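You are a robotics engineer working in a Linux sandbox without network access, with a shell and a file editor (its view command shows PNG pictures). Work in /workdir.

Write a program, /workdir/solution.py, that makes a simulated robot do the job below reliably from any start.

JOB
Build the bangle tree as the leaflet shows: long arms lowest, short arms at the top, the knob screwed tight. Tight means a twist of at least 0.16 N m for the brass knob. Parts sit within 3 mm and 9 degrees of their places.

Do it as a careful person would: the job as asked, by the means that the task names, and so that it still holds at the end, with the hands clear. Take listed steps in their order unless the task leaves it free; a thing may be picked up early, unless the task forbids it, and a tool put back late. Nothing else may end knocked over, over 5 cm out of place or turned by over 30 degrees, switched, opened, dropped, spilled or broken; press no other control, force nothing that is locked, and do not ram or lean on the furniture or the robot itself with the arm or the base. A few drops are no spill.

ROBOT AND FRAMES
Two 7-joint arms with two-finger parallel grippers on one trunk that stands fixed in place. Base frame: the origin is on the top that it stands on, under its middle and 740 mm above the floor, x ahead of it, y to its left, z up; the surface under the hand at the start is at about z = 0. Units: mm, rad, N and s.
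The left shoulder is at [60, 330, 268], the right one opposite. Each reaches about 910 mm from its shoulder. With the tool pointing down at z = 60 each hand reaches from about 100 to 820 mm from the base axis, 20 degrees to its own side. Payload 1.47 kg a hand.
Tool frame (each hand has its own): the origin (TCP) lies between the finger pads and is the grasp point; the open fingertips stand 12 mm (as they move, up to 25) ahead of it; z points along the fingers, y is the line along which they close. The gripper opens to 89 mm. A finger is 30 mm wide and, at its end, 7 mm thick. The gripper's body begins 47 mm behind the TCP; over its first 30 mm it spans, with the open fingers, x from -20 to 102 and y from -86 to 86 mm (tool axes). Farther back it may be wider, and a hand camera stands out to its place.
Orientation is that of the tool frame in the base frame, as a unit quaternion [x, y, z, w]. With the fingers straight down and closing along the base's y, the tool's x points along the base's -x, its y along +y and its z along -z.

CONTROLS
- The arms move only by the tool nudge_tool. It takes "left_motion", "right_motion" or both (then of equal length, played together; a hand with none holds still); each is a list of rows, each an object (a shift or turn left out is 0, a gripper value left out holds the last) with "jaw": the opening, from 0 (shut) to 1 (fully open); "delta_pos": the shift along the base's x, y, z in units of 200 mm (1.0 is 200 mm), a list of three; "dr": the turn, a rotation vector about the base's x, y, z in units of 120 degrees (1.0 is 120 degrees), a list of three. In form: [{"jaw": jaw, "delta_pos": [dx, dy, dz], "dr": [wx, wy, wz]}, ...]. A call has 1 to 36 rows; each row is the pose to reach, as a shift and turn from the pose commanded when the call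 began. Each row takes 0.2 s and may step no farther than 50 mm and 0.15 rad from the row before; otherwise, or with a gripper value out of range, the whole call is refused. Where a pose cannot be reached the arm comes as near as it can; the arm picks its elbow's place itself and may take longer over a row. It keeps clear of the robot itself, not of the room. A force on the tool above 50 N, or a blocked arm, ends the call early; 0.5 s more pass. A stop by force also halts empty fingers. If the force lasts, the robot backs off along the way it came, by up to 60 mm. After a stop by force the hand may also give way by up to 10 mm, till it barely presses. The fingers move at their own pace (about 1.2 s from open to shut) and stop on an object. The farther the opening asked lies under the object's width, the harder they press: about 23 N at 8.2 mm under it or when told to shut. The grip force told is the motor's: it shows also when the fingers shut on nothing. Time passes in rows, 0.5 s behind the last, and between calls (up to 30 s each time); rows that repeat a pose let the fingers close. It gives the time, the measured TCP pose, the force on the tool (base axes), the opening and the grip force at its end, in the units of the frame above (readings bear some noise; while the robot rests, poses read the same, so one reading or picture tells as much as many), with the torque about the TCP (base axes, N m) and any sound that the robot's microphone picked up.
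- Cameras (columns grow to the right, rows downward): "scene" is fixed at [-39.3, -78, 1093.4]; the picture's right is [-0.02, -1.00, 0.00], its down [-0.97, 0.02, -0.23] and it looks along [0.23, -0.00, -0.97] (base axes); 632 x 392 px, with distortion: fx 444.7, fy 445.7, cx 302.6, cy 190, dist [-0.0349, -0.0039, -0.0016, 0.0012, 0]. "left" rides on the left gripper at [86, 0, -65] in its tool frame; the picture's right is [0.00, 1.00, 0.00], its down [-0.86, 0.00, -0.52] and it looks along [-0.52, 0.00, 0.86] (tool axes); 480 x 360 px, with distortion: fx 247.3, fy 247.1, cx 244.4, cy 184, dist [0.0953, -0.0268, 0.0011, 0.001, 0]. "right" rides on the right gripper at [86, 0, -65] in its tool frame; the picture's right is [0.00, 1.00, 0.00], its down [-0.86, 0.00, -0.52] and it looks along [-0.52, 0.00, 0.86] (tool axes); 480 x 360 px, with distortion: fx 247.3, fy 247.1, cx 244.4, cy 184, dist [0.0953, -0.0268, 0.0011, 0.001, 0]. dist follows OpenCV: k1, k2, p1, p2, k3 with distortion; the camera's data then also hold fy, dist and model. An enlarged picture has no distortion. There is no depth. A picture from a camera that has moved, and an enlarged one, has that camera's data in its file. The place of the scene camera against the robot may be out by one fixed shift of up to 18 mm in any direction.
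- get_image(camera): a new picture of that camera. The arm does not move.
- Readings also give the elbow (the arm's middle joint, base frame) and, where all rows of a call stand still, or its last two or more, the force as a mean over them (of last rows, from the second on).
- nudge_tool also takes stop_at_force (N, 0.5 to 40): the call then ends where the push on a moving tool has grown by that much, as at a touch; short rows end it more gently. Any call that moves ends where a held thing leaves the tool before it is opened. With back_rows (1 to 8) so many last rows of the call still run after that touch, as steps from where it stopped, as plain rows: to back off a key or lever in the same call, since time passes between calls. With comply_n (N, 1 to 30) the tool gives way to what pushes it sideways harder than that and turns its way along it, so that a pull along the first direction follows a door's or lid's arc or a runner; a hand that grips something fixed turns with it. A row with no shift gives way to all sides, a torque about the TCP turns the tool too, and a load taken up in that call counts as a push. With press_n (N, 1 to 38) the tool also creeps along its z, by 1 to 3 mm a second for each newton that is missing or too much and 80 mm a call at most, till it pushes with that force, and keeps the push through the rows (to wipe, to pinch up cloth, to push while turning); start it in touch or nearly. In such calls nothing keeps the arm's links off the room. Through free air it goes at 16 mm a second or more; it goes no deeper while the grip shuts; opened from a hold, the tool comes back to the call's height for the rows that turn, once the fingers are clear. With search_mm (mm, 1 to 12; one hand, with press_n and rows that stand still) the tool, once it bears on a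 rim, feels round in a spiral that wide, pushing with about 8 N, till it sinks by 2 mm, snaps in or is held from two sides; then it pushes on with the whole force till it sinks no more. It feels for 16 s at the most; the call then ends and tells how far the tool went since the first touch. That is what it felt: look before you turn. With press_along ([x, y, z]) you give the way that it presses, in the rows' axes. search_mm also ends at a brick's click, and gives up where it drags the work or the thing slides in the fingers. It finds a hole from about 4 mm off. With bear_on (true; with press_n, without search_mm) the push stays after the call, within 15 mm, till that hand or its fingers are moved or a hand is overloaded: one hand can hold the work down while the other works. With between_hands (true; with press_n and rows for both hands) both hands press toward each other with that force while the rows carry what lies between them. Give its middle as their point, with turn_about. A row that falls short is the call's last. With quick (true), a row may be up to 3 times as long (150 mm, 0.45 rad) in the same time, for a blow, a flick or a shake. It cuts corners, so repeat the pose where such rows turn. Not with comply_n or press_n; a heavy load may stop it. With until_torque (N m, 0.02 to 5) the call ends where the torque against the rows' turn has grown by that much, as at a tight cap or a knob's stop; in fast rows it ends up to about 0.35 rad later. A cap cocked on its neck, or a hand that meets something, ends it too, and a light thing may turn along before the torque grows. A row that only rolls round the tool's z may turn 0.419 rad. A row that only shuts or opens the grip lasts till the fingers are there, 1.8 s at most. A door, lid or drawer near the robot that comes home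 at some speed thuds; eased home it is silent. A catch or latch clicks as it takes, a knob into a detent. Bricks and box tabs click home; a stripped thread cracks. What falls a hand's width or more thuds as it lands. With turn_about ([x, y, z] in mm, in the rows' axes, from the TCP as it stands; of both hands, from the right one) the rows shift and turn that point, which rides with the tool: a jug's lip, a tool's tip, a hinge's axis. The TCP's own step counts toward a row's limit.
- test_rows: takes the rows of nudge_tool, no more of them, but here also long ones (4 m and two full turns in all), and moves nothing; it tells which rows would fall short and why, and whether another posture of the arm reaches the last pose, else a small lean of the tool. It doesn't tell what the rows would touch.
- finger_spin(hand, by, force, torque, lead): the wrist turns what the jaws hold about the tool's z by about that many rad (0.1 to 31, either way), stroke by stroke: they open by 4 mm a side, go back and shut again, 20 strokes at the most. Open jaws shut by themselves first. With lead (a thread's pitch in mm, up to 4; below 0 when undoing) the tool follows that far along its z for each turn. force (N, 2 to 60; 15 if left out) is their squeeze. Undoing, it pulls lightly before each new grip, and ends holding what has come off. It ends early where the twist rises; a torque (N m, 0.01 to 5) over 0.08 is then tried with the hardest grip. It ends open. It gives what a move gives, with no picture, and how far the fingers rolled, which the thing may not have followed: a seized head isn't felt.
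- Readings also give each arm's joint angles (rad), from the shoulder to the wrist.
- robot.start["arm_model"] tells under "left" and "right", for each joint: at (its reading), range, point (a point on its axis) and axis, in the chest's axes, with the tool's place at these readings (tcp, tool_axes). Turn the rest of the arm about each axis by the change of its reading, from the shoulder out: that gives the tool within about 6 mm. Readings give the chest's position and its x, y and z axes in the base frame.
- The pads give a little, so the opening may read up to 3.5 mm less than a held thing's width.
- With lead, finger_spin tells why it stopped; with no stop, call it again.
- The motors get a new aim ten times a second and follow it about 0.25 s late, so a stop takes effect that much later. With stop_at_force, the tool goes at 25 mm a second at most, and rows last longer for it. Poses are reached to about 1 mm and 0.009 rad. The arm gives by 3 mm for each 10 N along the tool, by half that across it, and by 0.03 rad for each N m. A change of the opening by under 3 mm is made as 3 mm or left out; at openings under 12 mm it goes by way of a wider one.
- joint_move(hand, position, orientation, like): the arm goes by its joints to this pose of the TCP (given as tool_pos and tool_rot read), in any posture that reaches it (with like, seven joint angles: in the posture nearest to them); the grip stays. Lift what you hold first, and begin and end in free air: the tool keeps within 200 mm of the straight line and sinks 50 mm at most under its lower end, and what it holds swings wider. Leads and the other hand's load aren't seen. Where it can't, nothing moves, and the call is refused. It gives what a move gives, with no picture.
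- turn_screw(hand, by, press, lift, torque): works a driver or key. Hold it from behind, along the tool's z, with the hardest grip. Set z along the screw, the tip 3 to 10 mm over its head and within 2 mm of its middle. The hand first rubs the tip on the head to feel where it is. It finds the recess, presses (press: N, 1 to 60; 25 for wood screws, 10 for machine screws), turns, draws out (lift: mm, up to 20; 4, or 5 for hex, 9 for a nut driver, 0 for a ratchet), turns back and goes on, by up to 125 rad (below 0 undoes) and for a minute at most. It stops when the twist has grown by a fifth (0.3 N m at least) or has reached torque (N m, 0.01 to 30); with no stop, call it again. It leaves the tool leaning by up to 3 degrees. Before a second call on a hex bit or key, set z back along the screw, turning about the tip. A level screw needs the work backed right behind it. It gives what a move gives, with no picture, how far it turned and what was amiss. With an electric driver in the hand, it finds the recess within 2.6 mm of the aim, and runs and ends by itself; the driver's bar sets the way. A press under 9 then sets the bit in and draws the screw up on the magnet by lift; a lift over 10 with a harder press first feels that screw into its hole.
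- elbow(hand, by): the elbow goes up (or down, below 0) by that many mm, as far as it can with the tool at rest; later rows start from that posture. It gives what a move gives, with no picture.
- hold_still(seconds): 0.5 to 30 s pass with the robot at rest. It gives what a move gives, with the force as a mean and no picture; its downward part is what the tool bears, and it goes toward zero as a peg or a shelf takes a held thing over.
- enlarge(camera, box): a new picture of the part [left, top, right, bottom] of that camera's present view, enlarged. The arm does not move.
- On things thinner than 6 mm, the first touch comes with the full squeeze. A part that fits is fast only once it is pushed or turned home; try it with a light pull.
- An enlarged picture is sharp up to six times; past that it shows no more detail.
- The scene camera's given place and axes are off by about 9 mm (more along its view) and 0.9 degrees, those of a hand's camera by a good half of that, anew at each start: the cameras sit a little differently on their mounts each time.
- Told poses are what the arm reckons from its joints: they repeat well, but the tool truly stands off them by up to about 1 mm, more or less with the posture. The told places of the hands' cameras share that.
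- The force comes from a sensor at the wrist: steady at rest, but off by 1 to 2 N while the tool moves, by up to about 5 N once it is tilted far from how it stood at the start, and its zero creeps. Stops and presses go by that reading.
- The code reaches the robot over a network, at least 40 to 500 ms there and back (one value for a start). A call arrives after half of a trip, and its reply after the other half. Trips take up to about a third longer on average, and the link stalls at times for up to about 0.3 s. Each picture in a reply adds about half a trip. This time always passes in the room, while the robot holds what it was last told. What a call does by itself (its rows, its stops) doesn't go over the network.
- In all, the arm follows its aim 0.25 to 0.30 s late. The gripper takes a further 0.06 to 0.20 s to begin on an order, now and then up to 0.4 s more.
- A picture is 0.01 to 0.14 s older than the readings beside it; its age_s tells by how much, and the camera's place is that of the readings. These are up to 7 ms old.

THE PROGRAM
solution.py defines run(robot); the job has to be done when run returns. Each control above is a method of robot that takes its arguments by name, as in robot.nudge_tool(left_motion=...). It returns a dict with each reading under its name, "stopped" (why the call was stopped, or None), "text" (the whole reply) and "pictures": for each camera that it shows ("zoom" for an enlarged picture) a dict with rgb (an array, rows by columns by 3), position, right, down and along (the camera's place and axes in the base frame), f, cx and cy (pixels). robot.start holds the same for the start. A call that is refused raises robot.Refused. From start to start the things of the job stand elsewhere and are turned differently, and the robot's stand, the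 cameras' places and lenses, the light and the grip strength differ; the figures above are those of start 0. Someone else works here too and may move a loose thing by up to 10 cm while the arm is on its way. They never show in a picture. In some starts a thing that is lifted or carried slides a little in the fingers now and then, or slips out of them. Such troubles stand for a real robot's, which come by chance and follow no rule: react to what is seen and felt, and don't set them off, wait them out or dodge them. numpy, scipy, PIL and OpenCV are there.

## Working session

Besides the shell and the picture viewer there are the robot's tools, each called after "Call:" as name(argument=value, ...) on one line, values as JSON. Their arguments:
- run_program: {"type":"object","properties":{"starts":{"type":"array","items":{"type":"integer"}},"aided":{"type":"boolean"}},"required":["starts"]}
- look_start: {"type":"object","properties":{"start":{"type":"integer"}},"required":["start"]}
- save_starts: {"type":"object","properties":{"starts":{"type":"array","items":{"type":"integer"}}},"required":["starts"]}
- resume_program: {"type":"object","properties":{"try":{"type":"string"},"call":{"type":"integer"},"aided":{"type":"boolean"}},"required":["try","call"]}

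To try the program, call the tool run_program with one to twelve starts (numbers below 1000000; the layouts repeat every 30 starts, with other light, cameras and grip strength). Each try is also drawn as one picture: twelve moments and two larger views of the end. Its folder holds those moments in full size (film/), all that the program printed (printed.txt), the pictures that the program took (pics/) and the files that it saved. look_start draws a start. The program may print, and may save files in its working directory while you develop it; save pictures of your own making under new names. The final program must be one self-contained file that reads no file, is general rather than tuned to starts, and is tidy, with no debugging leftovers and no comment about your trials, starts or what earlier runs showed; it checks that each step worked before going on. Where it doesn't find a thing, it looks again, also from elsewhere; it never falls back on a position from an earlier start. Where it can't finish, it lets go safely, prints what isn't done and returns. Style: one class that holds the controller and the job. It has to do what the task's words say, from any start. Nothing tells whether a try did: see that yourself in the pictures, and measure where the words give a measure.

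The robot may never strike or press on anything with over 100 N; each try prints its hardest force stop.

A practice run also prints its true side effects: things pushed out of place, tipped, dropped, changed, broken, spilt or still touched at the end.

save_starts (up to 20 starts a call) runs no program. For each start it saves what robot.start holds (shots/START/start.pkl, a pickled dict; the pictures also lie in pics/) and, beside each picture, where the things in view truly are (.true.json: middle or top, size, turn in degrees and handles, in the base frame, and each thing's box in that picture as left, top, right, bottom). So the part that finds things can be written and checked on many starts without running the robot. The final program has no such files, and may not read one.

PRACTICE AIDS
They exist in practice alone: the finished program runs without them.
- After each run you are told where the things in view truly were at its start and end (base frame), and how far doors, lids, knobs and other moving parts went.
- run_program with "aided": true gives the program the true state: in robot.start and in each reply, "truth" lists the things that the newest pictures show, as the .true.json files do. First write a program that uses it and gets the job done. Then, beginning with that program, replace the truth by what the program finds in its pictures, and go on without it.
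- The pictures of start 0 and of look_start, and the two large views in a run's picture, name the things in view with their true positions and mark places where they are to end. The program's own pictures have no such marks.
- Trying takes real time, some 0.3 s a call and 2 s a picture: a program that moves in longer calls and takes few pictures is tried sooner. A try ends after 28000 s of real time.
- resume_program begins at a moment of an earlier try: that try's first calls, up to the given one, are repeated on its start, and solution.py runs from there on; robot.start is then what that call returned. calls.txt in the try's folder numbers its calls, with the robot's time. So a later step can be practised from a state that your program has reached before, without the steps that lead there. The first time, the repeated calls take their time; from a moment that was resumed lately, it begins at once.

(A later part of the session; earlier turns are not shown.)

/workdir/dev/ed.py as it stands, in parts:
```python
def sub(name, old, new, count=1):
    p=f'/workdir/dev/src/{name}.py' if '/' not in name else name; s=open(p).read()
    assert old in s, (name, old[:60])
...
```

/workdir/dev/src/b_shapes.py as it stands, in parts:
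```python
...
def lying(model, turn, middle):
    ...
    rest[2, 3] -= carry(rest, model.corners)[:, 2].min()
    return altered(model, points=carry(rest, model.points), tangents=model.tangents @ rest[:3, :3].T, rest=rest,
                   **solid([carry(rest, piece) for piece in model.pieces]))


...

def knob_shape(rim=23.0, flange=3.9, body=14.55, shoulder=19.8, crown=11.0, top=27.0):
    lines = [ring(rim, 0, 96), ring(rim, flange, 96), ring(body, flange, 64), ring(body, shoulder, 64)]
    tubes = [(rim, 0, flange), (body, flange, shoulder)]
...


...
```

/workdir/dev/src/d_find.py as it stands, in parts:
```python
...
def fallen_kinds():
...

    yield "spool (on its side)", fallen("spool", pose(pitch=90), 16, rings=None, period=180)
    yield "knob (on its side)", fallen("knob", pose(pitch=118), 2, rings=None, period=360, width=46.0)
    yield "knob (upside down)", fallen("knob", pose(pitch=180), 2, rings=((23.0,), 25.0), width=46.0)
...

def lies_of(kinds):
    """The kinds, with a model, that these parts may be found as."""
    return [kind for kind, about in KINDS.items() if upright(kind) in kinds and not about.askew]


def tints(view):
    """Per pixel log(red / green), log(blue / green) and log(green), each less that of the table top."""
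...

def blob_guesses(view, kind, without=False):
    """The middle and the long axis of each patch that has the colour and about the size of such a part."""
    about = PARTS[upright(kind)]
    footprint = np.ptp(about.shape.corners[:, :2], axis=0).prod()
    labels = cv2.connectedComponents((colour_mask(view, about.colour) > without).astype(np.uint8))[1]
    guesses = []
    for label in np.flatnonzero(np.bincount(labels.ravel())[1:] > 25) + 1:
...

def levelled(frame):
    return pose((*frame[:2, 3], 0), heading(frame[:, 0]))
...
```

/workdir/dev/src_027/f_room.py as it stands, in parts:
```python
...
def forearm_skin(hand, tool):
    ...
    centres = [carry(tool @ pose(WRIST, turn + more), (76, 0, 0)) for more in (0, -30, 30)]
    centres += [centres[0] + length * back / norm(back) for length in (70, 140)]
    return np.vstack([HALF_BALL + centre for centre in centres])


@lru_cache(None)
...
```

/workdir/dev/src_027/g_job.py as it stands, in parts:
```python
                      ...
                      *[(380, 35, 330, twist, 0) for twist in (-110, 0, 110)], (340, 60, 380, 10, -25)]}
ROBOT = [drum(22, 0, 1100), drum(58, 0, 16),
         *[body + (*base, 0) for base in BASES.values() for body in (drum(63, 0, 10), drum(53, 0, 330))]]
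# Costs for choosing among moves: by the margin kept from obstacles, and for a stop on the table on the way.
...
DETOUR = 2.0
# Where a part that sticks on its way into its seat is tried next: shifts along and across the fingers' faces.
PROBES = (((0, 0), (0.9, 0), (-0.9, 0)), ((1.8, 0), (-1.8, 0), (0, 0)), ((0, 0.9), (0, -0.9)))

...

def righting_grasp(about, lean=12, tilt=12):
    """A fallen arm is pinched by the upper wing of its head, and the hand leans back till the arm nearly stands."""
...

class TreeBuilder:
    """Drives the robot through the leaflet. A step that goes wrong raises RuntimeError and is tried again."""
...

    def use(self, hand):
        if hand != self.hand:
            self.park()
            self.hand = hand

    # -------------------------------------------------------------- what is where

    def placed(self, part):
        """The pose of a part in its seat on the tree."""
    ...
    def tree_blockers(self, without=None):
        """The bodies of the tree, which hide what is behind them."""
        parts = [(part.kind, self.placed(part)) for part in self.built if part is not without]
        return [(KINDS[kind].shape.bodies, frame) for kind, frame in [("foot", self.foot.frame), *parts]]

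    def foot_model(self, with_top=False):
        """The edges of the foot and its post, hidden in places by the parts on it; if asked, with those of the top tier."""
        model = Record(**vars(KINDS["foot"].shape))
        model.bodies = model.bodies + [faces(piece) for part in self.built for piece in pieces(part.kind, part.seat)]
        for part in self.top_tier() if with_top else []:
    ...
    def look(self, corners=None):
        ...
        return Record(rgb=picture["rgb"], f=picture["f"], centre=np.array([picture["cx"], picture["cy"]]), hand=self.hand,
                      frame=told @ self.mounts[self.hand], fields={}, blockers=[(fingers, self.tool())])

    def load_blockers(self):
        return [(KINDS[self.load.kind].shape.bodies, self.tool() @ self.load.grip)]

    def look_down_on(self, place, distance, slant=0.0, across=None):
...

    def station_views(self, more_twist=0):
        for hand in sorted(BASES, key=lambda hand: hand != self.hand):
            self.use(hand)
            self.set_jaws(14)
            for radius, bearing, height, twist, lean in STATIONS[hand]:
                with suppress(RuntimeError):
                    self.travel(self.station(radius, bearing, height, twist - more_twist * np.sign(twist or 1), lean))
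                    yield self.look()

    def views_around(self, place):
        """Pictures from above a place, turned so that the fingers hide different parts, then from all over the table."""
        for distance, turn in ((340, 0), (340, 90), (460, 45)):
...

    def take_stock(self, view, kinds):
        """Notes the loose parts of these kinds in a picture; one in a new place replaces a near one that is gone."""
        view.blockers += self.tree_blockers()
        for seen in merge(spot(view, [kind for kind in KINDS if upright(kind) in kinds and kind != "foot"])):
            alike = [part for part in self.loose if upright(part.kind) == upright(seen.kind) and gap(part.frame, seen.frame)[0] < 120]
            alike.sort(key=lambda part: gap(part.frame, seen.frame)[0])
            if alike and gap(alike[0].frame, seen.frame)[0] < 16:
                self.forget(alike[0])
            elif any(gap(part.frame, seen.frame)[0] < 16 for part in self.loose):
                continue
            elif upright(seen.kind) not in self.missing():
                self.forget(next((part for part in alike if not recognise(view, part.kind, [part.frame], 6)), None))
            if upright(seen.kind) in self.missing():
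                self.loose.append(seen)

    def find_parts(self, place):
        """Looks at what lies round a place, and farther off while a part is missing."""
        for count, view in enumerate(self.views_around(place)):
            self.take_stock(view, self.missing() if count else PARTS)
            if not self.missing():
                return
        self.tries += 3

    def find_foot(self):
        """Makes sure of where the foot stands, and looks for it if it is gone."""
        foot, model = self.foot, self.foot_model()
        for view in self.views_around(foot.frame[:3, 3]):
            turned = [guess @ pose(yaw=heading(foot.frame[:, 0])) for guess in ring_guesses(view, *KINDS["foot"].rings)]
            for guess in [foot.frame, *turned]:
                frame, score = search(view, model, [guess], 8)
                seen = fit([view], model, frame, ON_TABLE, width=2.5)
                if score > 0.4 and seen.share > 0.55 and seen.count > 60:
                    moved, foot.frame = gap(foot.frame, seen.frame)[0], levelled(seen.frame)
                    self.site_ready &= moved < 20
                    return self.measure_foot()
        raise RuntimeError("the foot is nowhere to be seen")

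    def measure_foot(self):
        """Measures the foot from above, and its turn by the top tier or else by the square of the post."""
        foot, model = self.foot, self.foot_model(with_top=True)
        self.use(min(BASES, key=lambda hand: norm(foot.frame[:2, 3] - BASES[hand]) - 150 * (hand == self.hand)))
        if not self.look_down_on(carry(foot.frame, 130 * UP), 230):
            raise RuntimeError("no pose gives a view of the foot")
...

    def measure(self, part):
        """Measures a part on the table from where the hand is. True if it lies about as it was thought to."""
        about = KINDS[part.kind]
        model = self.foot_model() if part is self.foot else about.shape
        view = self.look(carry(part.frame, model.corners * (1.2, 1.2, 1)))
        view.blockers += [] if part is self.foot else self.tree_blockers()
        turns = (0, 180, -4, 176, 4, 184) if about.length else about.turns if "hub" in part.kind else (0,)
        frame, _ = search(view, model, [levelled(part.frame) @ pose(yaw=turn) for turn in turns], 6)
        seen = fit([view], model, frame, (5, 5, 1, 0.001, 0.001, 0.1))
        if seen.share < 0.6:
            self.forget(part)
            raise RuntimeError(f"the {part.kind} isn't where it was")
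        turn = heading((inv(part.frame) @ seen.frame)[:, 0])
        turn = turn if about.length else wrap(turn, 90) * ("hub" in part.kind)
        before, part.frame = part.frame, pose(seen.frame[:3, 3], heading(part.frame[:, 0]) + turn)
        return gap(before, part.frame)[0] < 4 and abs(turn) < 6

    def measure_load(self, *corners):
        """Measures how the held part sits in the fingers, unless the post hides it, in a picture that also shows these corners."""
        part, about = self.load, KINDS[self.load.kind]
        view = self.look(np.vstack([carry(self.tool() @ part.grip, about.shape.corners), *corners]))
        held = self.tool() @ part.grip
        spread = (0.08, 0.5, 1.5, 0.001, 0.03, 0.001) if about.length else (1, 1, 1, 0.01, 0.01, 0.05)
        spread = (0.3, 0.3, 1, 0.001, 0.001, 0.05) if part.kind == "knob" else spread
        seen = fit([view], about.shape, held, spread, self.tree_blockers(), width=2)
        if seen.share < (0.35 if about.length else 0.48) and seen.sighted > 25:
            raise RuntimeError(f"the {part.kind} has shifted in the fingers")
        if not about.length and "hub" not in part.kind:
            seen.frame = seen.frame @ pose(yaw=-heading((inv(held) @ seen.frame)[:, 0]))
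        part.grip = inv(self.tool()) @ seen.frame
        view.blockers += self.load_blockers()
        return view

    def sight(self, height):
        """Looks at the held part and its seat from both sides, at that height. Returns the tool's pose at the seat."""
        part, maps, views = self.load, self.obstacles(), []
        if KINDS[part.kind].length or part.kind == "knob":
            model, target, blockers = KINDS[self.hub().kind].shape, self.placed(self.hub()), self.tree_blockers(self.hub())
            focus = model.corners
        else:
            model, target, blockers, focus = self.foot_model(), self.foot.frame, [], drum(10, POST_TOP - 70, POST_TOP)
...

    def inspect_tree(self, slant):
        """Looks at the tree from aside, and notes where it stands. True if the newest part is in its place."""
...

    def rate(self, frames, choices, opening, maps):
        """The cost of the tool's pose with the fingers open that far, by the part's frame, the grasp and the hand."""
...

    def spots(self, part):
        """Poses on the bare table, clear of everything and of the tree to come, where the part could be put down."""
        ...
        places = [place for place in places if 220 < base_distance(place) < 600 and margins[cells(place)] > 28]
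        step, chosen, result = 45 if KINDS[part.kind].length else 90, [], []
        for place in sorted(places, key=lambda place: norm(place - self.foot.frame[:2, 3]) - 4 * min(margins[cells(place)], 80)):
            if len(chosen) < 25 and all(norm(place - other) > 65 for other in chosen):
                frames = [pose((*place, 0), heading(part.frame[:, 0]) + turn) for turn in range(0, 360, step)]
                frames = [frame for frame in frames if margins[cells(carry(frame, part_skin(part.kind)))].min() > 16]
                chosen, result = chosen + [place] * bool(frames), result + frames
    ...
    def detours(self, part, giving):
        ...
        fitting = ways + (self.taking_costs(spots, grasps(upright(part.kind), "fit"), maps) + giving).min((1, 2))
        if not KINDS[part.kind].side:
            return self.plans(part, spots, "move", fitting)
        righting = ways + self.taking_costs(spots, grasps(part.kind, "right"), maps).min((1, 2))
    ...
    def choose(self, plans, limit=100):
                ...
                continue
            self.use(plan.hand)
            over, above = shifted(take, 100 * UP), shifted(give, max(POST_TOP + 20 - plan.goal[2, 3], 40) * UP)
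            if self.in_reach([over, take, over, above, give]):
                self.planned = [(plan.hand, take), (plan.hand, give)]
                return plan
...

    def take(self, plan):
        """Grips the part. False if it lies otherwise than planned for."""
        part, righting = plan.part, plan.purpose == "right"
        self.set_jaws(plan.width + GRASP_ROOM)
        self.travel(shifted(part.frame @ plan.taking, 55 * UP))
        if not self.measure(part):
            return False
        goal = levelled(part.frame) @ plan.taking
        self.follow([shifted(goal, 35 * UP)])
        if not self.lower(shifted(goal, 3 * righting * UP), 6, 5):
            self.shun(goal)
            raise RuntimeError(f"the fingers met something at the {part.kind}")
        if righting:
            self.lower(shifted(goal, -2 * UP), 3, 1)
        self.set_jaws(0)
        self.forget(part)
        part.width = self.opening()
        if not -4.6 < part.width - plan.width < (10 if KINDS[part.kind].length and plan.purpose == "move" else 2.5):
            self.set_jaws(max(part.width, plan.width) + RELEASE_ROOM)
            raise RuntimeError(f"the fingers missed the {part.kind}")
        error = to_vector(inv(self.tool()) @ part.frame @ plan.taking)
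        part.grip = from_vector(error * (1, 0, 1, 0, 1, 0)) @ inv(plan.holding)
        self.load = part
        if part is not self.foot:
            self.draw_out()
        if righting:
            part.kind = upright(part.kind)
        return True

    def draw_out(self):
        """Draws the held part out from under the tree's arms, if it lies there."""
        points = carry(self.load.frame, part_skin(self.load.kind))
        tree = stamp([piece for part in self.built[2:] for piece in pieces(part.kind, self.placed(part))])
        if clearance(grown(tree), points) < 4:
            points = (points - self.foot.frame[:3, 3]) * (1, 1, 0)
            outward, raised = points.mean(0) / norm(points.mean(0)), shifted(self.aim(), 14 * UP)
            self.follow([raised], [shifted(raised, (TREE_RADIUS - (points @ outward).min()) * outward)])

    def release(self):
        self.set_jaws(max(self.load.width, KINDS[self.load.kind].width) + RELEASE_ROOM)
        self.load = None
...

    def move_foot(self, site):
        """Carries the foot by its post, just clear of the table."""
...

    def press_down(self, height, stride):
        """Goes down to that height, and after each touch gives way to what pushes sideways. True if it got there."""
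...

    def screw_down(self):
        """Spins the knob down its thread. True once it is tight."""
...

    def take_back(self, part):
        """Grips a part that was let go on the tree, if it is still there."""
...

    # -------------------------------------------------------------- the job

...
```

```bash
cd /workdir && cat > dev/e28b.py <<'E'
import sys; sys.path.insert(0,'/workdir/dev')
from ed import *
# ---- shapes
sub('b_shapes','''def knob_shape(rim=23.0, flange=3.9, body=14.55, shoulder=19.8, crown=11.0, top=27.0):
    lines = [ring(rim, 0, 96), ring(rim, flange, 96), ring(body, flange, 64), ring(body, shoulder, 64)]''',
'''def knob_shape(rim=23.0, flange=3.9, body=14.55, shoulder=19.8, crown=11.0, top=27.0, hole=3.2):
    lines = [ring(rim, 0, 96), ring(rim, flange, 96), ring(body, flange, 64), ring(body, shoulder, 64), ring(hole, 0, 16)]''')
sub('b_shapes','''    return altered(model, points=carry(rest, model.points), tangents=model.tangents @ rest[:3, :3].T, rest=rest,
                   **solid(''','''    return altered(model, points=carry(rest, model.points), tangents=model.tangents @ rest[:3, :3].T, rest=rest,
                   middle=carry(rest, middle * UP), **solid(''')
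# ---- finding
sub('d_find','pose(pitch=118)','pose(pitch=115.3)')
sub('d_find','''def lies_of(kinds):
    """The kinds, with a model, that these parts may be found as."""
    return [kind for kind, about in KINDS.items() if upright(kind) in kinds and not about.askew]


''','')
sub('d_find','''def blob_guesses(view, kind, without=False):
    """The middle and the long axis of each patch that has the colour and about the size of such a part."""
    about = PARTS[upright(kind)]
    footprint = np.ptp(about.shape.corners[:, :2], axis=0).prod()
    labels = cv2.connectedComponents((colour_mask(view, about.colour) > without).astype(np.uint8))[1]''',
'''def blob_guesses(view, kind, without=False):
    """The middle and the long axis of each patch that has the colour and about the size of such a part."""
    about = PARTS[kind]
    footprint = np.ptp(about.shape.corners[:, :2], axis=0).prod()
    mask = (colour_mask(view, about.colour) > without).astype(np.uint8)
    labels = cv2.connectedComponents(mask)[1]''')
sub('d_find','''def levelled(frame):''','''def overlap(view, kind, frame):
    """How well a part's outline agrees with the patch of its colour, from 0 to 1."""
    inside = outline(view, kind, frame)
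    distances = cv2.distanceTransform((~inside).astype(np.uint8), cv2.DIST_L2, 3)
    patch = colour_mask(view, KINDS[kind].colour) & (distances < 14 * view.f / project(view, frame[:3, 3])[1])
    return (inside & patch).sum() / max((inside | patch).sum(), 1)


def identify(view, kind, guess):
    """How a part lies that a close picture shows at about that pose, or None if there is no such part."""
    options = []
    for lie, about in KINDS.items():
        if upright(lie) == kind and not about.askew:
            turns = [flip + turn for flip in (0, 180) for turn in range(-21, 22, 3)]
            turns = turns if about.length else range(0, about.period or 1, 6)
            frame, _ = search(view, about.shape, [guess @ pose(yaw=turn) for turn in turns], 24)
            seen = recognise(view, lie, [frame @ pose(yaw=turn) for turn in (-2, 0, 2)], 3)
            if seen:
                merit = seen.share * overlap(view, lie, seen.frame)
                options.append(Record(kind=lie, frame=levelled(seen.frame), merit=merit))
    if not options and f"{kind} (askew)" in KINDS:
        patches = [patch for patch in blob_guesses(view, kind) if gap(patch, guess)[0] < 25]
        options = [Record(kind=f"{kind} (askew)", frame=guess, merit=0) for _ in patches]
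    return max(options, key=lambda seen: seen.merit, default=None)


def levelled(frame):''')
# ---- room
sub('f_room','''    centres += [centres[0] + length * back / norm(back) for length in (70, 140)]
''','''    centres += [centres[0] + length * back / norm(back) for length in (70, 140)]
    if tool[2, 2] > -0.82:
        centres.append(carry(tool @ pose(WRIST, heading(-tool[2, :3])), (76, 0, 0)))
''')
# ---- job: constants and grasps
sub('g_job','''ROBOT = [drum(22, 0, 1100), drum(58, 0, 16),
''','''ROBOT = [drum(22, 0, 1100), drum(58, 0, 16), drum(48, 0, 45), box((-150, 74), (-28, 28), (0, 103)),
         drum(40, 0, 130) - (110, 0, 0),
''')
sub('g_job','''# Where a part that sticks on its way into its seat is tried next: shifts along and across the fingers' faces.
''','''# Where a part that sticks on its way into its seat is tried next: shifts along its x and y.
''')
span('g_job','def righting_grasp','class TreeBuilder','''def lowest(frame, points):
    return carry(frame, points)[:, 2].min()


def grasp(tool, cost, width, floor, opening=None):
    """A way to take a part: the tool's pose in the part's axes, raised till the fingertips stay above `floor`.

    `holding` is that pose once the fingers are shut, and `turning` the part's pose as it is let go.
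    """
    opening = opening or width + GRASP_ROOM
    tips = np.vstack(finger_bodies(opening)) + (tip_lead(width) - tip_lead(opening)) * UP
    tool = tool @ pose(-tip_lead(width) * UP)
    tool = shifted(tool, max(0, floor - lowest(tool, tips)) * UP)
    return Record(taking=tool, holding=tool, turning=np.eye(4), cost=cost, width=width, opening=opening)


def fitting_grasps(kind):
    """An arm is taken close to its head, since a longer lever would turn it between the fingers."""
    about = KINDS[kind]
    places, yaws, leans = {0: 0}, range(0, 360, 15), (0,) if kind == "knob" else (0, 15, 24, 32, 40, -20)
    if about.length:
        places, yaws, leans = {36: 0, 42: 0.6, 48: 1.2}, (0, 180), (0, 12, 24, -15, -30)
    for place, yaw, lean in product(places, yaws, leans):
        tool = tool_pose((place - about.length / 2, 0, 0), yaw, lean)
        yield grasp(tool, places[place] + abs(lean) / 30, about.width, about.floor)


def moving_grasps(kind):
    """Just to move an upright arm, fingers that are rolled or twisted will do: it turns with them as they shut."""
    about = KINDS[kind]
    if about.length and kind in PARTS:
        places = {3: 2.5, 18: 2, 36: 0.2, 48: 0, about.length - 12: 1, about.length - 3: 2.5}
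        slants = [(0, 0), *product((-18, 18, -32, 32), (0,)), *product((0, -30, 30), (-30, 30))]
        for place, yaw, lean, (roll, twist) in product(places, (0, 180), (0, 15, 30, 42, -15, -30), slants):
            at, width = pose((place - about.length / 2, 0, 0)), 16.0 if place < 10 else about.width
            cost = places[place] + abs(lean) / 30 + abs(roll) / 6 + abs(twist) / 12
            way = grasp(at @ pose(roll=roll) @ tool_pose((0, 0, 0), yaw + twist, lean), cost, width, about.floor,
                        width + GRASP_ROOM + 0.7 * abs(twist))
            way.holding = at @ pose(yaw=-twist) @ pose(17 * UP, roll=-roll) @ pose(-17 * UP) @ inv(at) @ way.taking
            yield way
        return
    places, yaws, leans = {0: 0}, range(0, 360, 15), (0, 15, 24, 32, 40, 50, -20, -40)
    if about.length:
        places, yaws, leans = {18: 1, 33: 0}, (0, 180), (0, 15, 30, -15, -30)
    elif about.period > 90:
        yaws = (0, 180)
    elif kind == "foot":
        yaws, leans = range(0, 360, 90), (0, 15, 24, 32, 40, -20)
    floors = {about.floor: 0, 18: 1} if about.askew else {about.floor: 0}
    for place, yaw, lean, floor in product(places, yaws, leans, floors):
        tool = tool_pose((place - about.length / 2, 0, 0), yaw, lean)
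        yield grasp(tool, places[place] + abs(lean) / 30 + floors[floor], about.width, floor)


def righting_grasps(kind):
    """A fallen part is turned about the line between the fingers till it will settle upright, and let go.

    An arm on its side is pinched for this by the upper wing of its head; one on its back is only rolled onto its side.
    """
    about = KINDS[kind]
    if about.length and not about.side:
        options = [(way, pose(roll=roll), 0) for way in moving_grasps(kind) for roll in (-45, 45)]
    else:
        if about.length:
            tip = (3.6 - about.length / 2, -6.5 * about.side, 12.5)
            ways = [grasp(tool_pose(tip, -90 * about.side, 15), 0, 7.2, 0)]
        else:
            yaws = (0, 180) if about.period > 90 else range(0, 360, 30)
            ways = [grasp(tool_pose(about.shape.middle, yaw, lean) @ pose(12 * UP), abs(lean) / 30, about.width, about.floor)
                    for yaw, lean in product(yaws, (-58, -40, -20, 0, 20, 40))]
        options = []
        for way, angle in product(ways, np.radians(range(-120, 121, 15))):
            turn = from_vector(np.r_[0, 0, 0, angle * way.taking[:3, 1]])
            up = (turn @ about.shape.rest)[2, 2]
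            tilt = np.degrees(np.arccos(np.clip(abs(up) if "spool" in kind else up, -1, 1)))
            if tilt < (20 if about.length else 61) and (turn @ way.taking)[2, 2] < -0.46:
                options.append((way, turn, (tilt / 25) ** 2))
    for way, turn, cost in options:
        part, hand = lowest(turn, about.shape.corners), lowest(turn @ way.taking, tool_skin(round(way.width + RELEASE_ROOM)))
        drop = max(0, part - hand + 3)
        yield altered(way, turning=shifted(turn, (drop - part) * UP), cost=way.cost + cost + drop / 8)


@lru_cache(None)
def grasps(kind, purpose):
    """The ways to take a part in order to "fit" it to the tree, to "move" it on the table or to "right" it."""
    return list({"fit": fitting_grasps, "move": moving_grasps, "right": righting_grasps}[purpose](kind))


''')
E
python3 dev/e28b.py
```

```text
(no output)
```

```bash
cd /workdir && cat dev/armstat2.py | head -30; for s in 1 16 18 19 2 28 4 5 6; do grep -E "fit \[[0-9]+\] \['[a-z]+ arm'\]" runs/027_start$s/log.txt | sed 's/[][()|]/ /g' | awk -v s=$s '$17>85 && $10<0.1 && $10>-0.1 {n++; y+=$11; yy+=$11*$11} END{print s,n,y/n,sqrt(yy/n)}'; done; grep -E "fit \[[0-9]+\] \['[a-z]+ arm'\]" runs/027_start2/log.txt | sed -n 3,12p
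```

```text
import sys,re,glob,numpy as np,collections
tab=collections.defaultdict(list)
for n in sys.argv[1:]:
  for f in sorted(glob.glob('/workdir/runs/%03d_start*/log.txt'%int(n))):
    for step in open(f).read().split('\nSTEP ')[1:]:
        m=re.search(r'plan (\w+) arm (\w+) fit.*take \[\S+ \S+ \S+\|(\S+).*give \[\S+ \S+ (\S+)\|(\S+) (\S+)',step)
        if not m or 'arm' not in step.split('\n')[0]: continue
        z0=float(m.group(4)); fits=re.findall(r"fit \[(\d+)\] \['\w+ arm'\] share (\S+) n (\d+) \((\S+) (\S+) (\S+)\|(\S+) (\S+) (\S+)\) \[\S+ \S+ (\S+)\|(\S+) (\S+)",step)
        if len(fits)<3: continue
        stops=[float(x)-z0 for x in re.findall(r'nudge \d+ \[\S+ \S+ (\S+)\|.*stopped in row',step)]
        flip=abs((float(m.group(3))-float(fits[0][10])+180)%360-180)>90
        tab[('head side' if flip else 'hook side',round(float(m.group(6))))].append((sum(s>8 for s in stops),float(fits[0][9]),f.split('/')[3][9:],fits[0][0],m.group(1)[0]))
for k in sorted(tab): print(k,len(tab[k]),'z mean %.2f sd %.2f'%(np.mean([t[1] for t in tab[k]]),np.std([t[1] for t in tab[k]])),[t for t in tab[k] if t[0]])
1 10 -0.035 0.438828
16 20 0.0205 0.367117
18 21 0.154762 0.545811
19 22 -0.0636364 0.301798
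2 18 0.0105556 0.355317
28 18 -0.187778 0.646503
4 19 -0.260526 1.01612
5 21 0.0466667 0.384435
6 21 -0.135714 0.463131
      fit [35] ['long arm'] share 0.56 n 74 (-0.04 -0.53 0.63|0.04 -0.65 -0.08) [368.8 -83.0 100.7|4.4 -0.5 0.1]
      fit [36] ['long arm'] share 0.65 n 87 (-0.05 -0.01 -0.06|0.04 0.06 -0.06) [377.1 -191.8 100.3|4.3 -0.5 0.1]
      fit [37] ['long arm'] share 0.62 n 71 (-0.03 0.02 -0.14|0.01 -0.13 -0.02) [372.8 -138.2 59.4|4.8 0.1 -0.1]
      fit [39] ['long arm'] share 0.93 n 211 (-0.07 -0.53 -0.78|-0.76 1.27 -0.47) [372.1 -138.4 58.6|4.1 2.3 -0.8]
      fit [40] ['long arm'] share 0.74 n 225 (0.09 0.15 -0.13|-0.06 -0.03 0.60) [336.6 98.0 -0.1|-4.9 -0.0 -0.1]
      fit [42] ['long arm'] share 0.69 n 97 (-0.01 -0.43 0.22|0.02 -0.22 -0.03) [252.4 -82.7 100.6|93.3 -0.3 -0.0]
      fit [43] ['long arm'] share 0.77 n 109 (-0.04 -0.09 0.19|0.01 -0.23 -0.05) [362.7 -75.6 100.5|93.7 -0.4 0.1]
      fit [44] ['long arm'] share 0.73 n 91 (-0.01 -0.03 0.27|-0.02 0.57 0.05) [307.1 -80.3 59.7|93.4 0.9 0.2]
      fit [46] ['long arm'] share 0.90 n 206 (-0.42 0.17 -0.59|0.84 -0.56 -0.49) [306.4 -81.0 57.1|93.0 3.4 0.8]
      fit [47] ['long arm'] share 0.81 n 248 (-0.10 -0.00 0.02|-0.01 -0.06 -0.56) [353.9 58.5 0.0|4.4 -0.1 -0.0]
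```

```bash
cd /workdir && cat > dev/e28c.py <<'E'
import sys; sys.path.insert(0,'/workdir/dev')
from ed import *
G='g_job'
sub(G,'''        parts = [(part.kind, self.placed(part)) for part in self.built if part is not without]
        return [(KINDS[kind].shape.bodies, frame) for kind, frame in [("foot", self.foot.frame), *parts]]
''','''        parts = [(self.foot, self.foot.frame), *[(part, self.placed(part)) for part in self.built]]
        return [(KINDS[part.kind].shape.bodies, frame) for part, frame in parts if part is not without]
''')
sub(G,'''        model = Record(**vars(KINDS["foot"].shape))
''','''        model = altered(KINDS["foot"].shape)
''')
sub(G,'''                      frame=told @ self.mounts[self.hand], fields={}, blockers=[(fingers, self.tool())])

    def load_blockers(self):
        return [(KINDS[self.load.kind].shape.bodies, self.tool() @ self.load.grip)]
''','''                      frame=told @ self.mounts[self.hand], tool=self.tool(), fields={}, blockers=[(fingers, self.tool())])

    def load_blockers(self):
        return [(KINDS[self.load.kind].shape.bodies, self.tool() @ self.load.grip)]
''')
sub(G,'''    def use(self, hand):
        if hand != self.hand:
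            self.park()
            self.hand = hand
''','''    def use(self, hand):
        if hand != self.hand:
            self.park()
            self.hand = hand

    def use_nearer(self, frame):
        self.use(min(BASES, key=lambda hand: norm(frame[:2, 3] - BASES[hand]) - 150 * (hand == self.hand)))
''')
sub(G,'''        self.use(min(BASES, key=lambda hand: norm(foot.frame[:2, 3] - BASES[hand]) - 150 * (hand == self.hand)))
''','''        self.use_nearer(foot.frame)
''')
span(G,'''    def station_views''','''    def views_around''','''    def station_views(self, more_twist=0):
        for hand in sorted(BASES, key=lambda hand: hand != self.hand):
            for radius, bearing, height, twist, lean in STATIONS[hand]:
                self.use(hand)
                if self.opening() > 20:
                    self.set_jaws(14)
                with suppress(RuntimeError):
                    self.travel(self.station(radius, bearing, height, twist - more_twist * np.sign(twist or 1), lean))
                    yield self.look()

''')
span(G,'''    def take_stock''','''    def find_foot''','''    def take_stock(self, view, kinds):
        """Notes the upright parts of these kinds in a picture; one in a new place replaces a near one that is gone."""
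        view.blockers += self.tree_blockers()
        for seen in merge(spot(view, [kind for kind in kinds if kind != "foot"])):
            near = sorted(self.loose, key=lambda part: gap(part.frame, seen.frame)[0])
            alike = [part for part in near if part.kind == seen.kind and gap(part.frame, seen.frame)[0] < 120]
            if near and gap(near[0].frame, seen.frame)[0] < 16:
                continue
            if seen.kind not in self.missing():
                self.forget(next((part for part in alike if not recognise(view, part.kind, [part.frame], 6)), None))
            if seen.kind in self.missing():
                self.loose.append(seen)

    def clues(self, view):
        """Kinds and rough poses of what may be a missing part: a known shape, or a patch of colour that nothing explains."""
        standing = [(part.kind, part.frame) for part in (self.foot, *self.loose)]
        standing += [(part.kind, self.placed(part)) for part in self.built]
        known = cv2.dilate(np.any([outline(view, *part) for part in standing], 0).astype(np.uint8), disc(3)) > 0
        for kind in self.missing():
            guesses = [seen.frame for seen in merge(spot(view, [kind] + ["pale hub (upside down)"] * (kind == "pale hub")))]
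            guesses = [guess for guess in guesses if all(gap(guess, part.frame)[0] > 16 for part in self.loose)]
            patches = blob_guesses(view, kind, known) if kind != "pale hub" else []
            for guess in guesses + [patch for patch in patches if self.table[cells(patch[:3, 3])]]:
                yield kind, guess

    def examine(self, kind, guess):
        """Looks from nearby and from aside at what may be a part, and notes how it lies if it is one."""
        about = PARTS[kind]
        self.use_nearer(guess)
        if self.look_down_on(carry(guess, 10 * UP), 190, 39, guess[:3, 0] if about.length else None):
            view = self.look(carry(guess, drum(about.shape.corners[:, 0].max() + 25, 0, 30)))
            view.blockers += self.tree_blockers()
            seen = identify(view, kind, guess)
        else:
            seen = Record(kind=kind, frame=guess)
        if seen and all(gap(seen.frame, part.frame)[0] > 8 for part in self.loose):
            self.loose.append(seen)
            self.site_ready = False

    def find_parts(self, place):
        """Looks at what lies round a place, and farther off while a part is missing."""
        examined = []
        for count, view in enumerate(self.views_around(place)):
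            self.take_stock(view, [kind for kind in PARTS if kind not in self.missing() and count == 0])
            for kind, guess in list(self.clues(view)):
                if kind in self.missing() and all(gap(guess, other)[0] > 20 for other in examined):
                    examined.append(guess)
                    self.examine(kind, guess)
            if not self.missing():
                return
        self.tries += 3

''')
span(G,'''    def measure(self, part):''','''    def inspect_tree''','''    def measure(self, part):
        """Measures a part on the table from where the hand is, and returns the picture."""
        about = KINDS[part.kind]
        view = self.look(carry(part.frame, about.shape.corners * (1.2, 1.2, 1)))
        view.blockers += [*self.tree_blockers(part), ([faces(body) for body in ROBOT], np.eye(4))]
        turns = (0, -4, 4) if about.period > 90 else range(0, about.period or 1, 6)
        turns += (180, 176, 184) * (part.kind in PARTS) if about.length else ()
        guesses = [search(view, about.shape, [levelled(part.frame) @ pose(height * UP, turn) for turn in turns], 6)[0]
                   for height in (-0.5, 1.5)]
        seen = best_fit([view], about.shape, guesses, (5, 5, 1, 0.001, 0.001, 0.1))
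        if seen.sighted > 40 and seen.share < (0.58 if part.kind in PARTS else 0.48):
            self.forget(part)
            raise RuntimeError(f"the {part.kind} isn't where it was")
        if seen.sighted > 40:
            turn = wrap(heading((inv(part.frame) @ seen.frame)[:, 0]), about.period) if about.period else 0
            part.frame = pose(seen.frame[:3, 3], heading(part.frame[:, 0]) + turn)
        return view

    def measure_load(self, view):
        """Measures how the held part sits in the fingers, unless the post hides it; of an arm, only to which side."""
        part, about = self.load, KINDS[self.load.kind]
        held, spread = view.tool @ part.grip, (1, 1, 1, 0.01, 0.01, 0.05)
        if about.length or part.kind == "knob":
            spread = (0.02, 0.5, 0.02, 0.001, 0.001, 0.001) if about.length else (0.3, 0.3, 1, 0.001, 0.001, 0.05)
        seen = fit([view], about.shape, held, spread, self.tree_blockers(), width=2)
        if seen.share < 0.6 and not about.length:
            guesses = [shifted(held, -slide * UP) for slide in (0, 3, 6)]
            seen = best_fit([view], about.shape, guesses, spread, self.tree_blockers(), width=2)
            if seen.share < 0.42 and seen.sighted > 25:
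                raise RuntimeError(f"the {part.kind} has shifted in the fingers")
        if not about.period:
            seen.frame = seen.frame @ pose(yaw=-heading((inv(held) @ seen.frame)[:, 0]))
        part.grip = inv(view.tool) @ seen.frame

    def check_arm(self, views, slack):
        """Makes sure that the held arm has neither slid nor turned in the fingers."""
        part = self.load
        if min(sum(end_votes(view, part.kind, view.tool @ part.grip, slack, self.tree_blockers()) for view in views)) < 0:
            raise RuntimeError(f"the {part.kind} has shifted in the fingers")

    def sight(self, height):
        """Looks at the held part and its seat from both sides, at that height. Returns the tool's pose at the seat."""
        part, about, maps, views = self.load, KINDS[self.load.kind], self.obstacles(), []
        if about.length or part.kind == "knob":
            model, target, blockers = KINDS[self.hub().kind].shape, self.placed(self.hub()), self.tree_blockers(self.hub())
            focus = model.corners
        else:
            model, target, blockers, focus = self.foot_model(), self.foot.frame, [], drum(10, POST_TOP - 70, POST_TOP)
        seat = self.placed(part) @ inv(part.grip)
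        for side in (-1, 1):
            stops = [shifted(seat, height * UP + seat[:3, 1] * side * far) for far in (55, 25, 0)]
            self.follow([next((stop for stop in stops if clearance(maps, self.skin_at(stop)) and self.reaches([stop])), stops[-1])])
            views.append(self.look(np.r_[carry(self.tool() @ part.grip, about.shape.corners), carry(target, focus)]))
            self.measure_load(views[-1])
        if about.length:
            self.check_arm(views, 1.4)
        for view in views:
            view.blockers.append((about.shape.bodies, view.tool @ part.grip))
        found = fit(views, model, target, (1, 1, 0.5, 0.001, 0.001, 0.01), blockers)
        if found.share < 0.5:
            raise RuntimeError("the tree isn't where it was")
        return found.frame @ inv(target) @ self.placed(part) @ inv(part.grip)

    def check_seat(self, view, part):
        """Whether the picture shows the part in its place on the tree; notes how a hub is turned."""
        about, frame, blockers = KINDS[part.kind], self.placed(part), self.tree_blockers(part)
        guesses = [frame]
        if about.length:
            rim = pose((29 - SLOT_RADIUS - about.length / 2, 0, 0))
            guesses = [frame @ rim @ pose(pitch=droop) @ inv(rim) for droop in range(8)]
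        guess, _ = search(view, about.shape, guesses, 1, blockers)
        seen = fit([view], about.shape, guess, (1, 1, 1, 0.01, 0.02, 0.05), blockers)
        if "hub" in part.kind and seen.share > 0.5:
            part.seat = pose(part.seat[:3, 3], heading((inv(self.foot.frame) @ seen.frame)[:, 0]))
        if about.length and colour_mask(view, about.colour)[outline(view, part.kind, guess)].mean() > 0.55:
            return True
        return seen.share > 0.5 and gap(frame, seen.frame)[0] < 4

''')
span(G,'''    def rate(self''','''    def spots(self''','''    def rate(self, frames, choices, maps):
        """The cost of each pose and opening of the tool, by the part's frame, the choice and the hand."""
        known = {}

        def costs(tool, opening):
            key = (tool.round(2) + 0.0).tobytes(), opening
            if key not in known:
                efforts = [self.effort(hand, tool) for hand in BASES]
                margin = min(efforts) < 100 and clearance(maps, carry(tool, tool_skin(round(opening))))
                known[key] = [effort + CROWDING[effort < 100 and margin and min(margin, clearance(maps, forearm_skin(hand, tool)))]
                              for hand, effort in zip(BASES, efforts)]
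            return known[key]

        return np.reshape([costs(frame @ tool, opening) for frame in frames for tool, opening in choices], (-1, len(choices), 2))

    def taking_costs(self, frames, ways, maps):
        return self.rate(frames, [(way.taking, way.opening) for way in ways], maps) + [[way.cost] for way in ways]

    def giving_costs(self, frames, ways, maps):
        return self.rate(frames, [(way.turning @ way.holding, way.width + RELEASE_ROOM) for way in ways], maps)

    def plans(self, part, goals, purpose, extra=0.0):
        """Ways to bring the part to one of the goals, which may have extra costs."""
        ways, maps, hands = grasps(part.kind, purpose), self.obstacles(part), list(BASES)
        costs = self.taking_costs([part.frame], ways, maps)[0] + [1.5 * (hand != self.hand) for hand in hands]
        best = np.argsort(costs.min(1))[:None if purpose == "fit" else 30]
        ways = [ways[index] for index in best]
        costs = costs[best] + self.giving_costs(goals, ways, maps) + np.reshape(extra, (-1, 1, 1))
        return [altered(ways[way], cost=costs[goal, way, hand], part=part, goal=goals[goal] @ ways[way].turning,
                        hand=hands[hand], purpose=purpose) for goal, way, hand in np.argwhere(costs < 100)]

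''')
sub(G,'''        step, chosen, result = 45 if KINDS[part.kind].length else 90, [], []
''','''        step, room = 45 if KINDS[part.kind].period > 90 else 90, 16 if part.kind in PARTS else 28
        chosen, result = [], []
''')
sub(G,'''part_skin(part.kind)))].min() > 16]''','''part_skin(part.kind)))].min() > room]''')
sub(G,'''        if not KINDS[part.kind].side:
            return self.plans(part, spots, "move", fitting)''','''        if part.kind in PARTS or KINDS[part.kind].askew:
            return self.plans(part, spots, "move", fitting)''')
sub(G,'''            self.use(plan.hand)
            over, above''','''            self.use(plan.hand)
            over, above''')
sub(G,'''            if self.in_reach([over, take, over, above, give]):
                self.planned''','''            stops, upper_arm_roll = [over, take, over, above, give], self.reply[self.hand + "_joint angles"][2]
            if abs(upper_arm_roll) > 1.2 and not self.in_reach(stops):
                self.park()
            if self.in_reach(stops):
                self.planned''')
span(G,'''    def take(self, plan):''','''    def move_foot''','''    def take(self, plan):
        """Grips the part. False if it lies otherwise than planned for."""
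        part, about, planned = plan.part, KINDS[plan.part.kind], plan.part.frame
        self.set_jaws(plan.opening)
        self.travel(shifted(planned @ plan.taking, 55 * UP))
        view = None if about.askew else self.measure(part)
        if gap(planned, part.frame)[0] > 4 or gap(planned, part.frame)[1] > 0.1:
            return False
        goal, pinching = levelled(part.frame) @ plan.taking, about.side and plan.purpose == "right"
        self.follow([shifted(goal, 35 * UP)])
        if not self.lower(shifted(goal, (3 if pinching else 0) * UP), 6, 5):
            if self.tool()[2, 3] > goal[2, 3] + (16 if about.askew else 3):
                self.shun(goal)
                raise RuntimeError(f"the fingers met something at the {part.kind}")
            self.play([shifted(self.aim(), UP)])
        if pinching:
            self.lower(shifted(goal, -2 * UP), 3, 1)
        elif about.length and plan.purpose == "fit":
            views = [view, self.look(carry(part.frame, about.shape.corners))]
            part.frame = fit(views, about.shape, part.frame, (1, 1, 1, 0.001, 0.004, 0.02), self.tree_blockers()).frame
        self.set_jaws(0)
        self.forget(part)
        part.width = self.opening()
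        narrowest = 5 if about.askew else min(plan.width, about.width) - 4.6
        if not narrowest < part.width < plan.width + (2.5 if plan.purpose == "fit" else 10):
            self.set_jaws(max(part.width, plan.width) + RELEASE_ROOM)
            raise RuntimeError(f"the fingers missed the {part.kind}")
        error = to_vector(inv(self.tool()) @ part.frame @ plan.taking)
        part.grip = from_vector(error * (1, 0, 1, 0, 1, 0)) @ inv(plan.holding)
        self.load = part
        if part is not self.foot:
            self.draw_out()
        return True

    def draw_out(self):
        """Draws the held part out from under the tree's arms, if it lies there."""
        points = carry(self.load.frame, part_skin(self.load.kind))
        tree = stamp([piece for part in self.built[2:] for piece in pieces(part.kind, self.placed(part))])
        if grown(tree)[1][cells(points)].any():
            points = (points - self.foot.frame[:3, 3]) * (1, 1, 0)
            outward, raised = points.mean(0) / norm(points.mean(0)), shifted(self.aim(), 14 * UP)
            self.follow([raised], [shifted(raised, max(TREE_RADIUS - (points @ outward).min(), 1) * outward)])

    def release(self):
        """Opens the fingers and draws them back along their faces."""
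        self.set_jaws(max(self.load.width, KINDS[self.load.kind].width) + RELEASE_ROOM)
        self.load, across = None, self.aim()[:3, 1]
        self.follow([shifted(self.aim(), 30 * (UP - across[2] * across))])

    def set_down(self, place, height=20.0):
        """Puts the held part on the table in that pose, feeling its way down from that height."""
        part = self.load
        goal = place @ inv(part.grip)
        self.travel(shifted(goal, height * UP))
        if height <= 20 or self.lower(shifted(goal, 20 * UP), 4, 5):
            self.lower(shifted(goal, -2 * UP), 4, 2)
        if self.tool()[2, 3] > goal[2, 3] + 14:
            self.shun(goal)
            raise RuntimeError(f"the {part.kind} met something on the table")
        if not self.holding():
            raise RuntimeError(f"the {part.kind} has left the fingers")
        part.frame = levelled(self.tool() @ part.grip)
        self.loose += [part] * (part.kind in PARTS)
        self.release()
        if part.kind not in PARTS:
            self.find_parts(place[:3, 3])

    def put_back(self):
        """Puts the held part down where it came from, or else at a free spot; the tree may stand anywhere."""
        part, maps, height = self.load, self.obstacles(), POST_TOP + 15
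        places, tool = [levelled(part.frame), *self.spots(part)], shifted(inv(part.grip), 6 * UP)
        costs = self.rate(places, [(tool, part.width + RELEASE_ROOM)], maps)[:, 0, list(BASES).index(self.hand)]
        costs[0] += -2 if clearance(maps, carry(places[0], part_skin(part.kind) + UP)) else 100
        for index in np.argsort(costs)[:15]:
            if costs[index] < 90 and self.in_reach([shifted(places[index] @ tool, height * UP), places[index] @ tool]):
                return self.set_down(places[index], height)
        self.shunned = []
        self.park()
        raise RuntimeError(f"there is no place to put the {part.kind} down")

''')
span(G,'''    def press_down''','''    def screw_down''','''    def press_down(self, height, stride, touches):
        """Goes down to that height, and after each touch gives way to what pushes sideways. True if it got there."""
        rest = self.force()
        for _ in range(touches):
            if self.lower(shifted(self.aim(), (height - self.aim()[2, 3]) * UP), 3, stride):
                return True
            if not self.holding():
                raise RuntimeError(f"the {self.load.kind} has left the fingers")
            push = (self.force() - rest) * (1, 1, 0)
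            self.play([shifted(self.aim(), 0.6 * push / max(norm(push), 1) + UP)])
            stride = min(stride, 2)
        return False

    def sink(self, level, depth):
        """Lowers the held part by about that depth, to where the tool is at that level. True if it gets there."""
        part = self.load
        if KINDS[part.kind].length:
            if not self.press_down(level + 3, 1.2, 2) and self.tool()[2, 3] > level + 6:
                return False
            self.check_arm([self.look(carry(self.tool() @ part.grip, KINDS[part.kind].shape.corners))], 3)
            self.check_tree()
            self.lower(shifted(self.aim(), (level - 1.5 - self.aim()[2, 3]) * UP), 4, 1)
            return True
        stages = [(THREAD_DEPTH + 3, 1.2)] if part.kind == "knob" else [(depth - 20, 1.2), (11, 5)]
        if not all(self.press_down(level + height, stride, 3) for height, stride in stages):
            return False
        goal = shifted(self.aim(), (level - 6 - self.aim()[2, 3]) * UP)
        if self.lower(goal, 4 if part.kind == "knob" else 10, 1):
            raise RuntimeError(f"nothing bears the {part.kind}")
        return True

    def insert(self):
        """Lowers the held part over the post or into its slot; where it sticks, tries again a little to the side."""
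        part, length = self.load, KINDS[self.load.kind].length
        depth = SLOT_DEPTH if length else POST_TOP - part.seat[2, 3]
        hover = depth + (22 if length else 14)
        seat = self.placed(part) @ inv(part.grip)
        self.travel(shifted(seat, max(hover, POST_TOP + 14 - part.seat[2, 3]) * UP))
        if length:
            self.check_tree()
            self.follow([shifted(seat, hover * UP)])
        for probes in PROBES:
            seat = self.sight(hover)
            self.follow([shifted(seat, (hover - 4) * UP)])
            for along, across in probes:
                start = shifted(seat, self.placed(part)[:3, :2] @ (along + (0.3 if length else 0), across))
                self.follow([shifted(start, (depth + 5) * UP)])
                if self.sink(seat[2, 3], depth):
                    return
                self.rise(seat[2, 3] + depth + 5 - self.aim()[2, 3])
            self.rise(hover - depth - 5)
        raise RuntimeError(f"the {part.kind} doesn't go into its place")

''')
span(G,'''    def take_back''','''    # -------------------------------------------------------------- the job''','')
sub(G,'''            giving = self.rate(goals, grasps(kind, "fit").holding, KINDS[kind].width + RELEASE_ROOM, self.obstacles()).min(0)
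''','''            giving = self.giving_costs(goals, grasps(kind, "fit"), self.obstacles()).min(0)
''')
sub(G,'''            if part.kind != "knob":
                self.take_back(part)
''','')
sub(G,'self.tries < 14','self.tries < 16')
sub(G,'except RuntimeError as setback','except (RuntimeError, ValueError) as setback')
E
python3 dev/e28c.py && grep -n "turns += " dev/src/g_job.py
```

```text
489:        turns += (180, 176, 184) * (part.kind in PARTS) if about.length else ()
```

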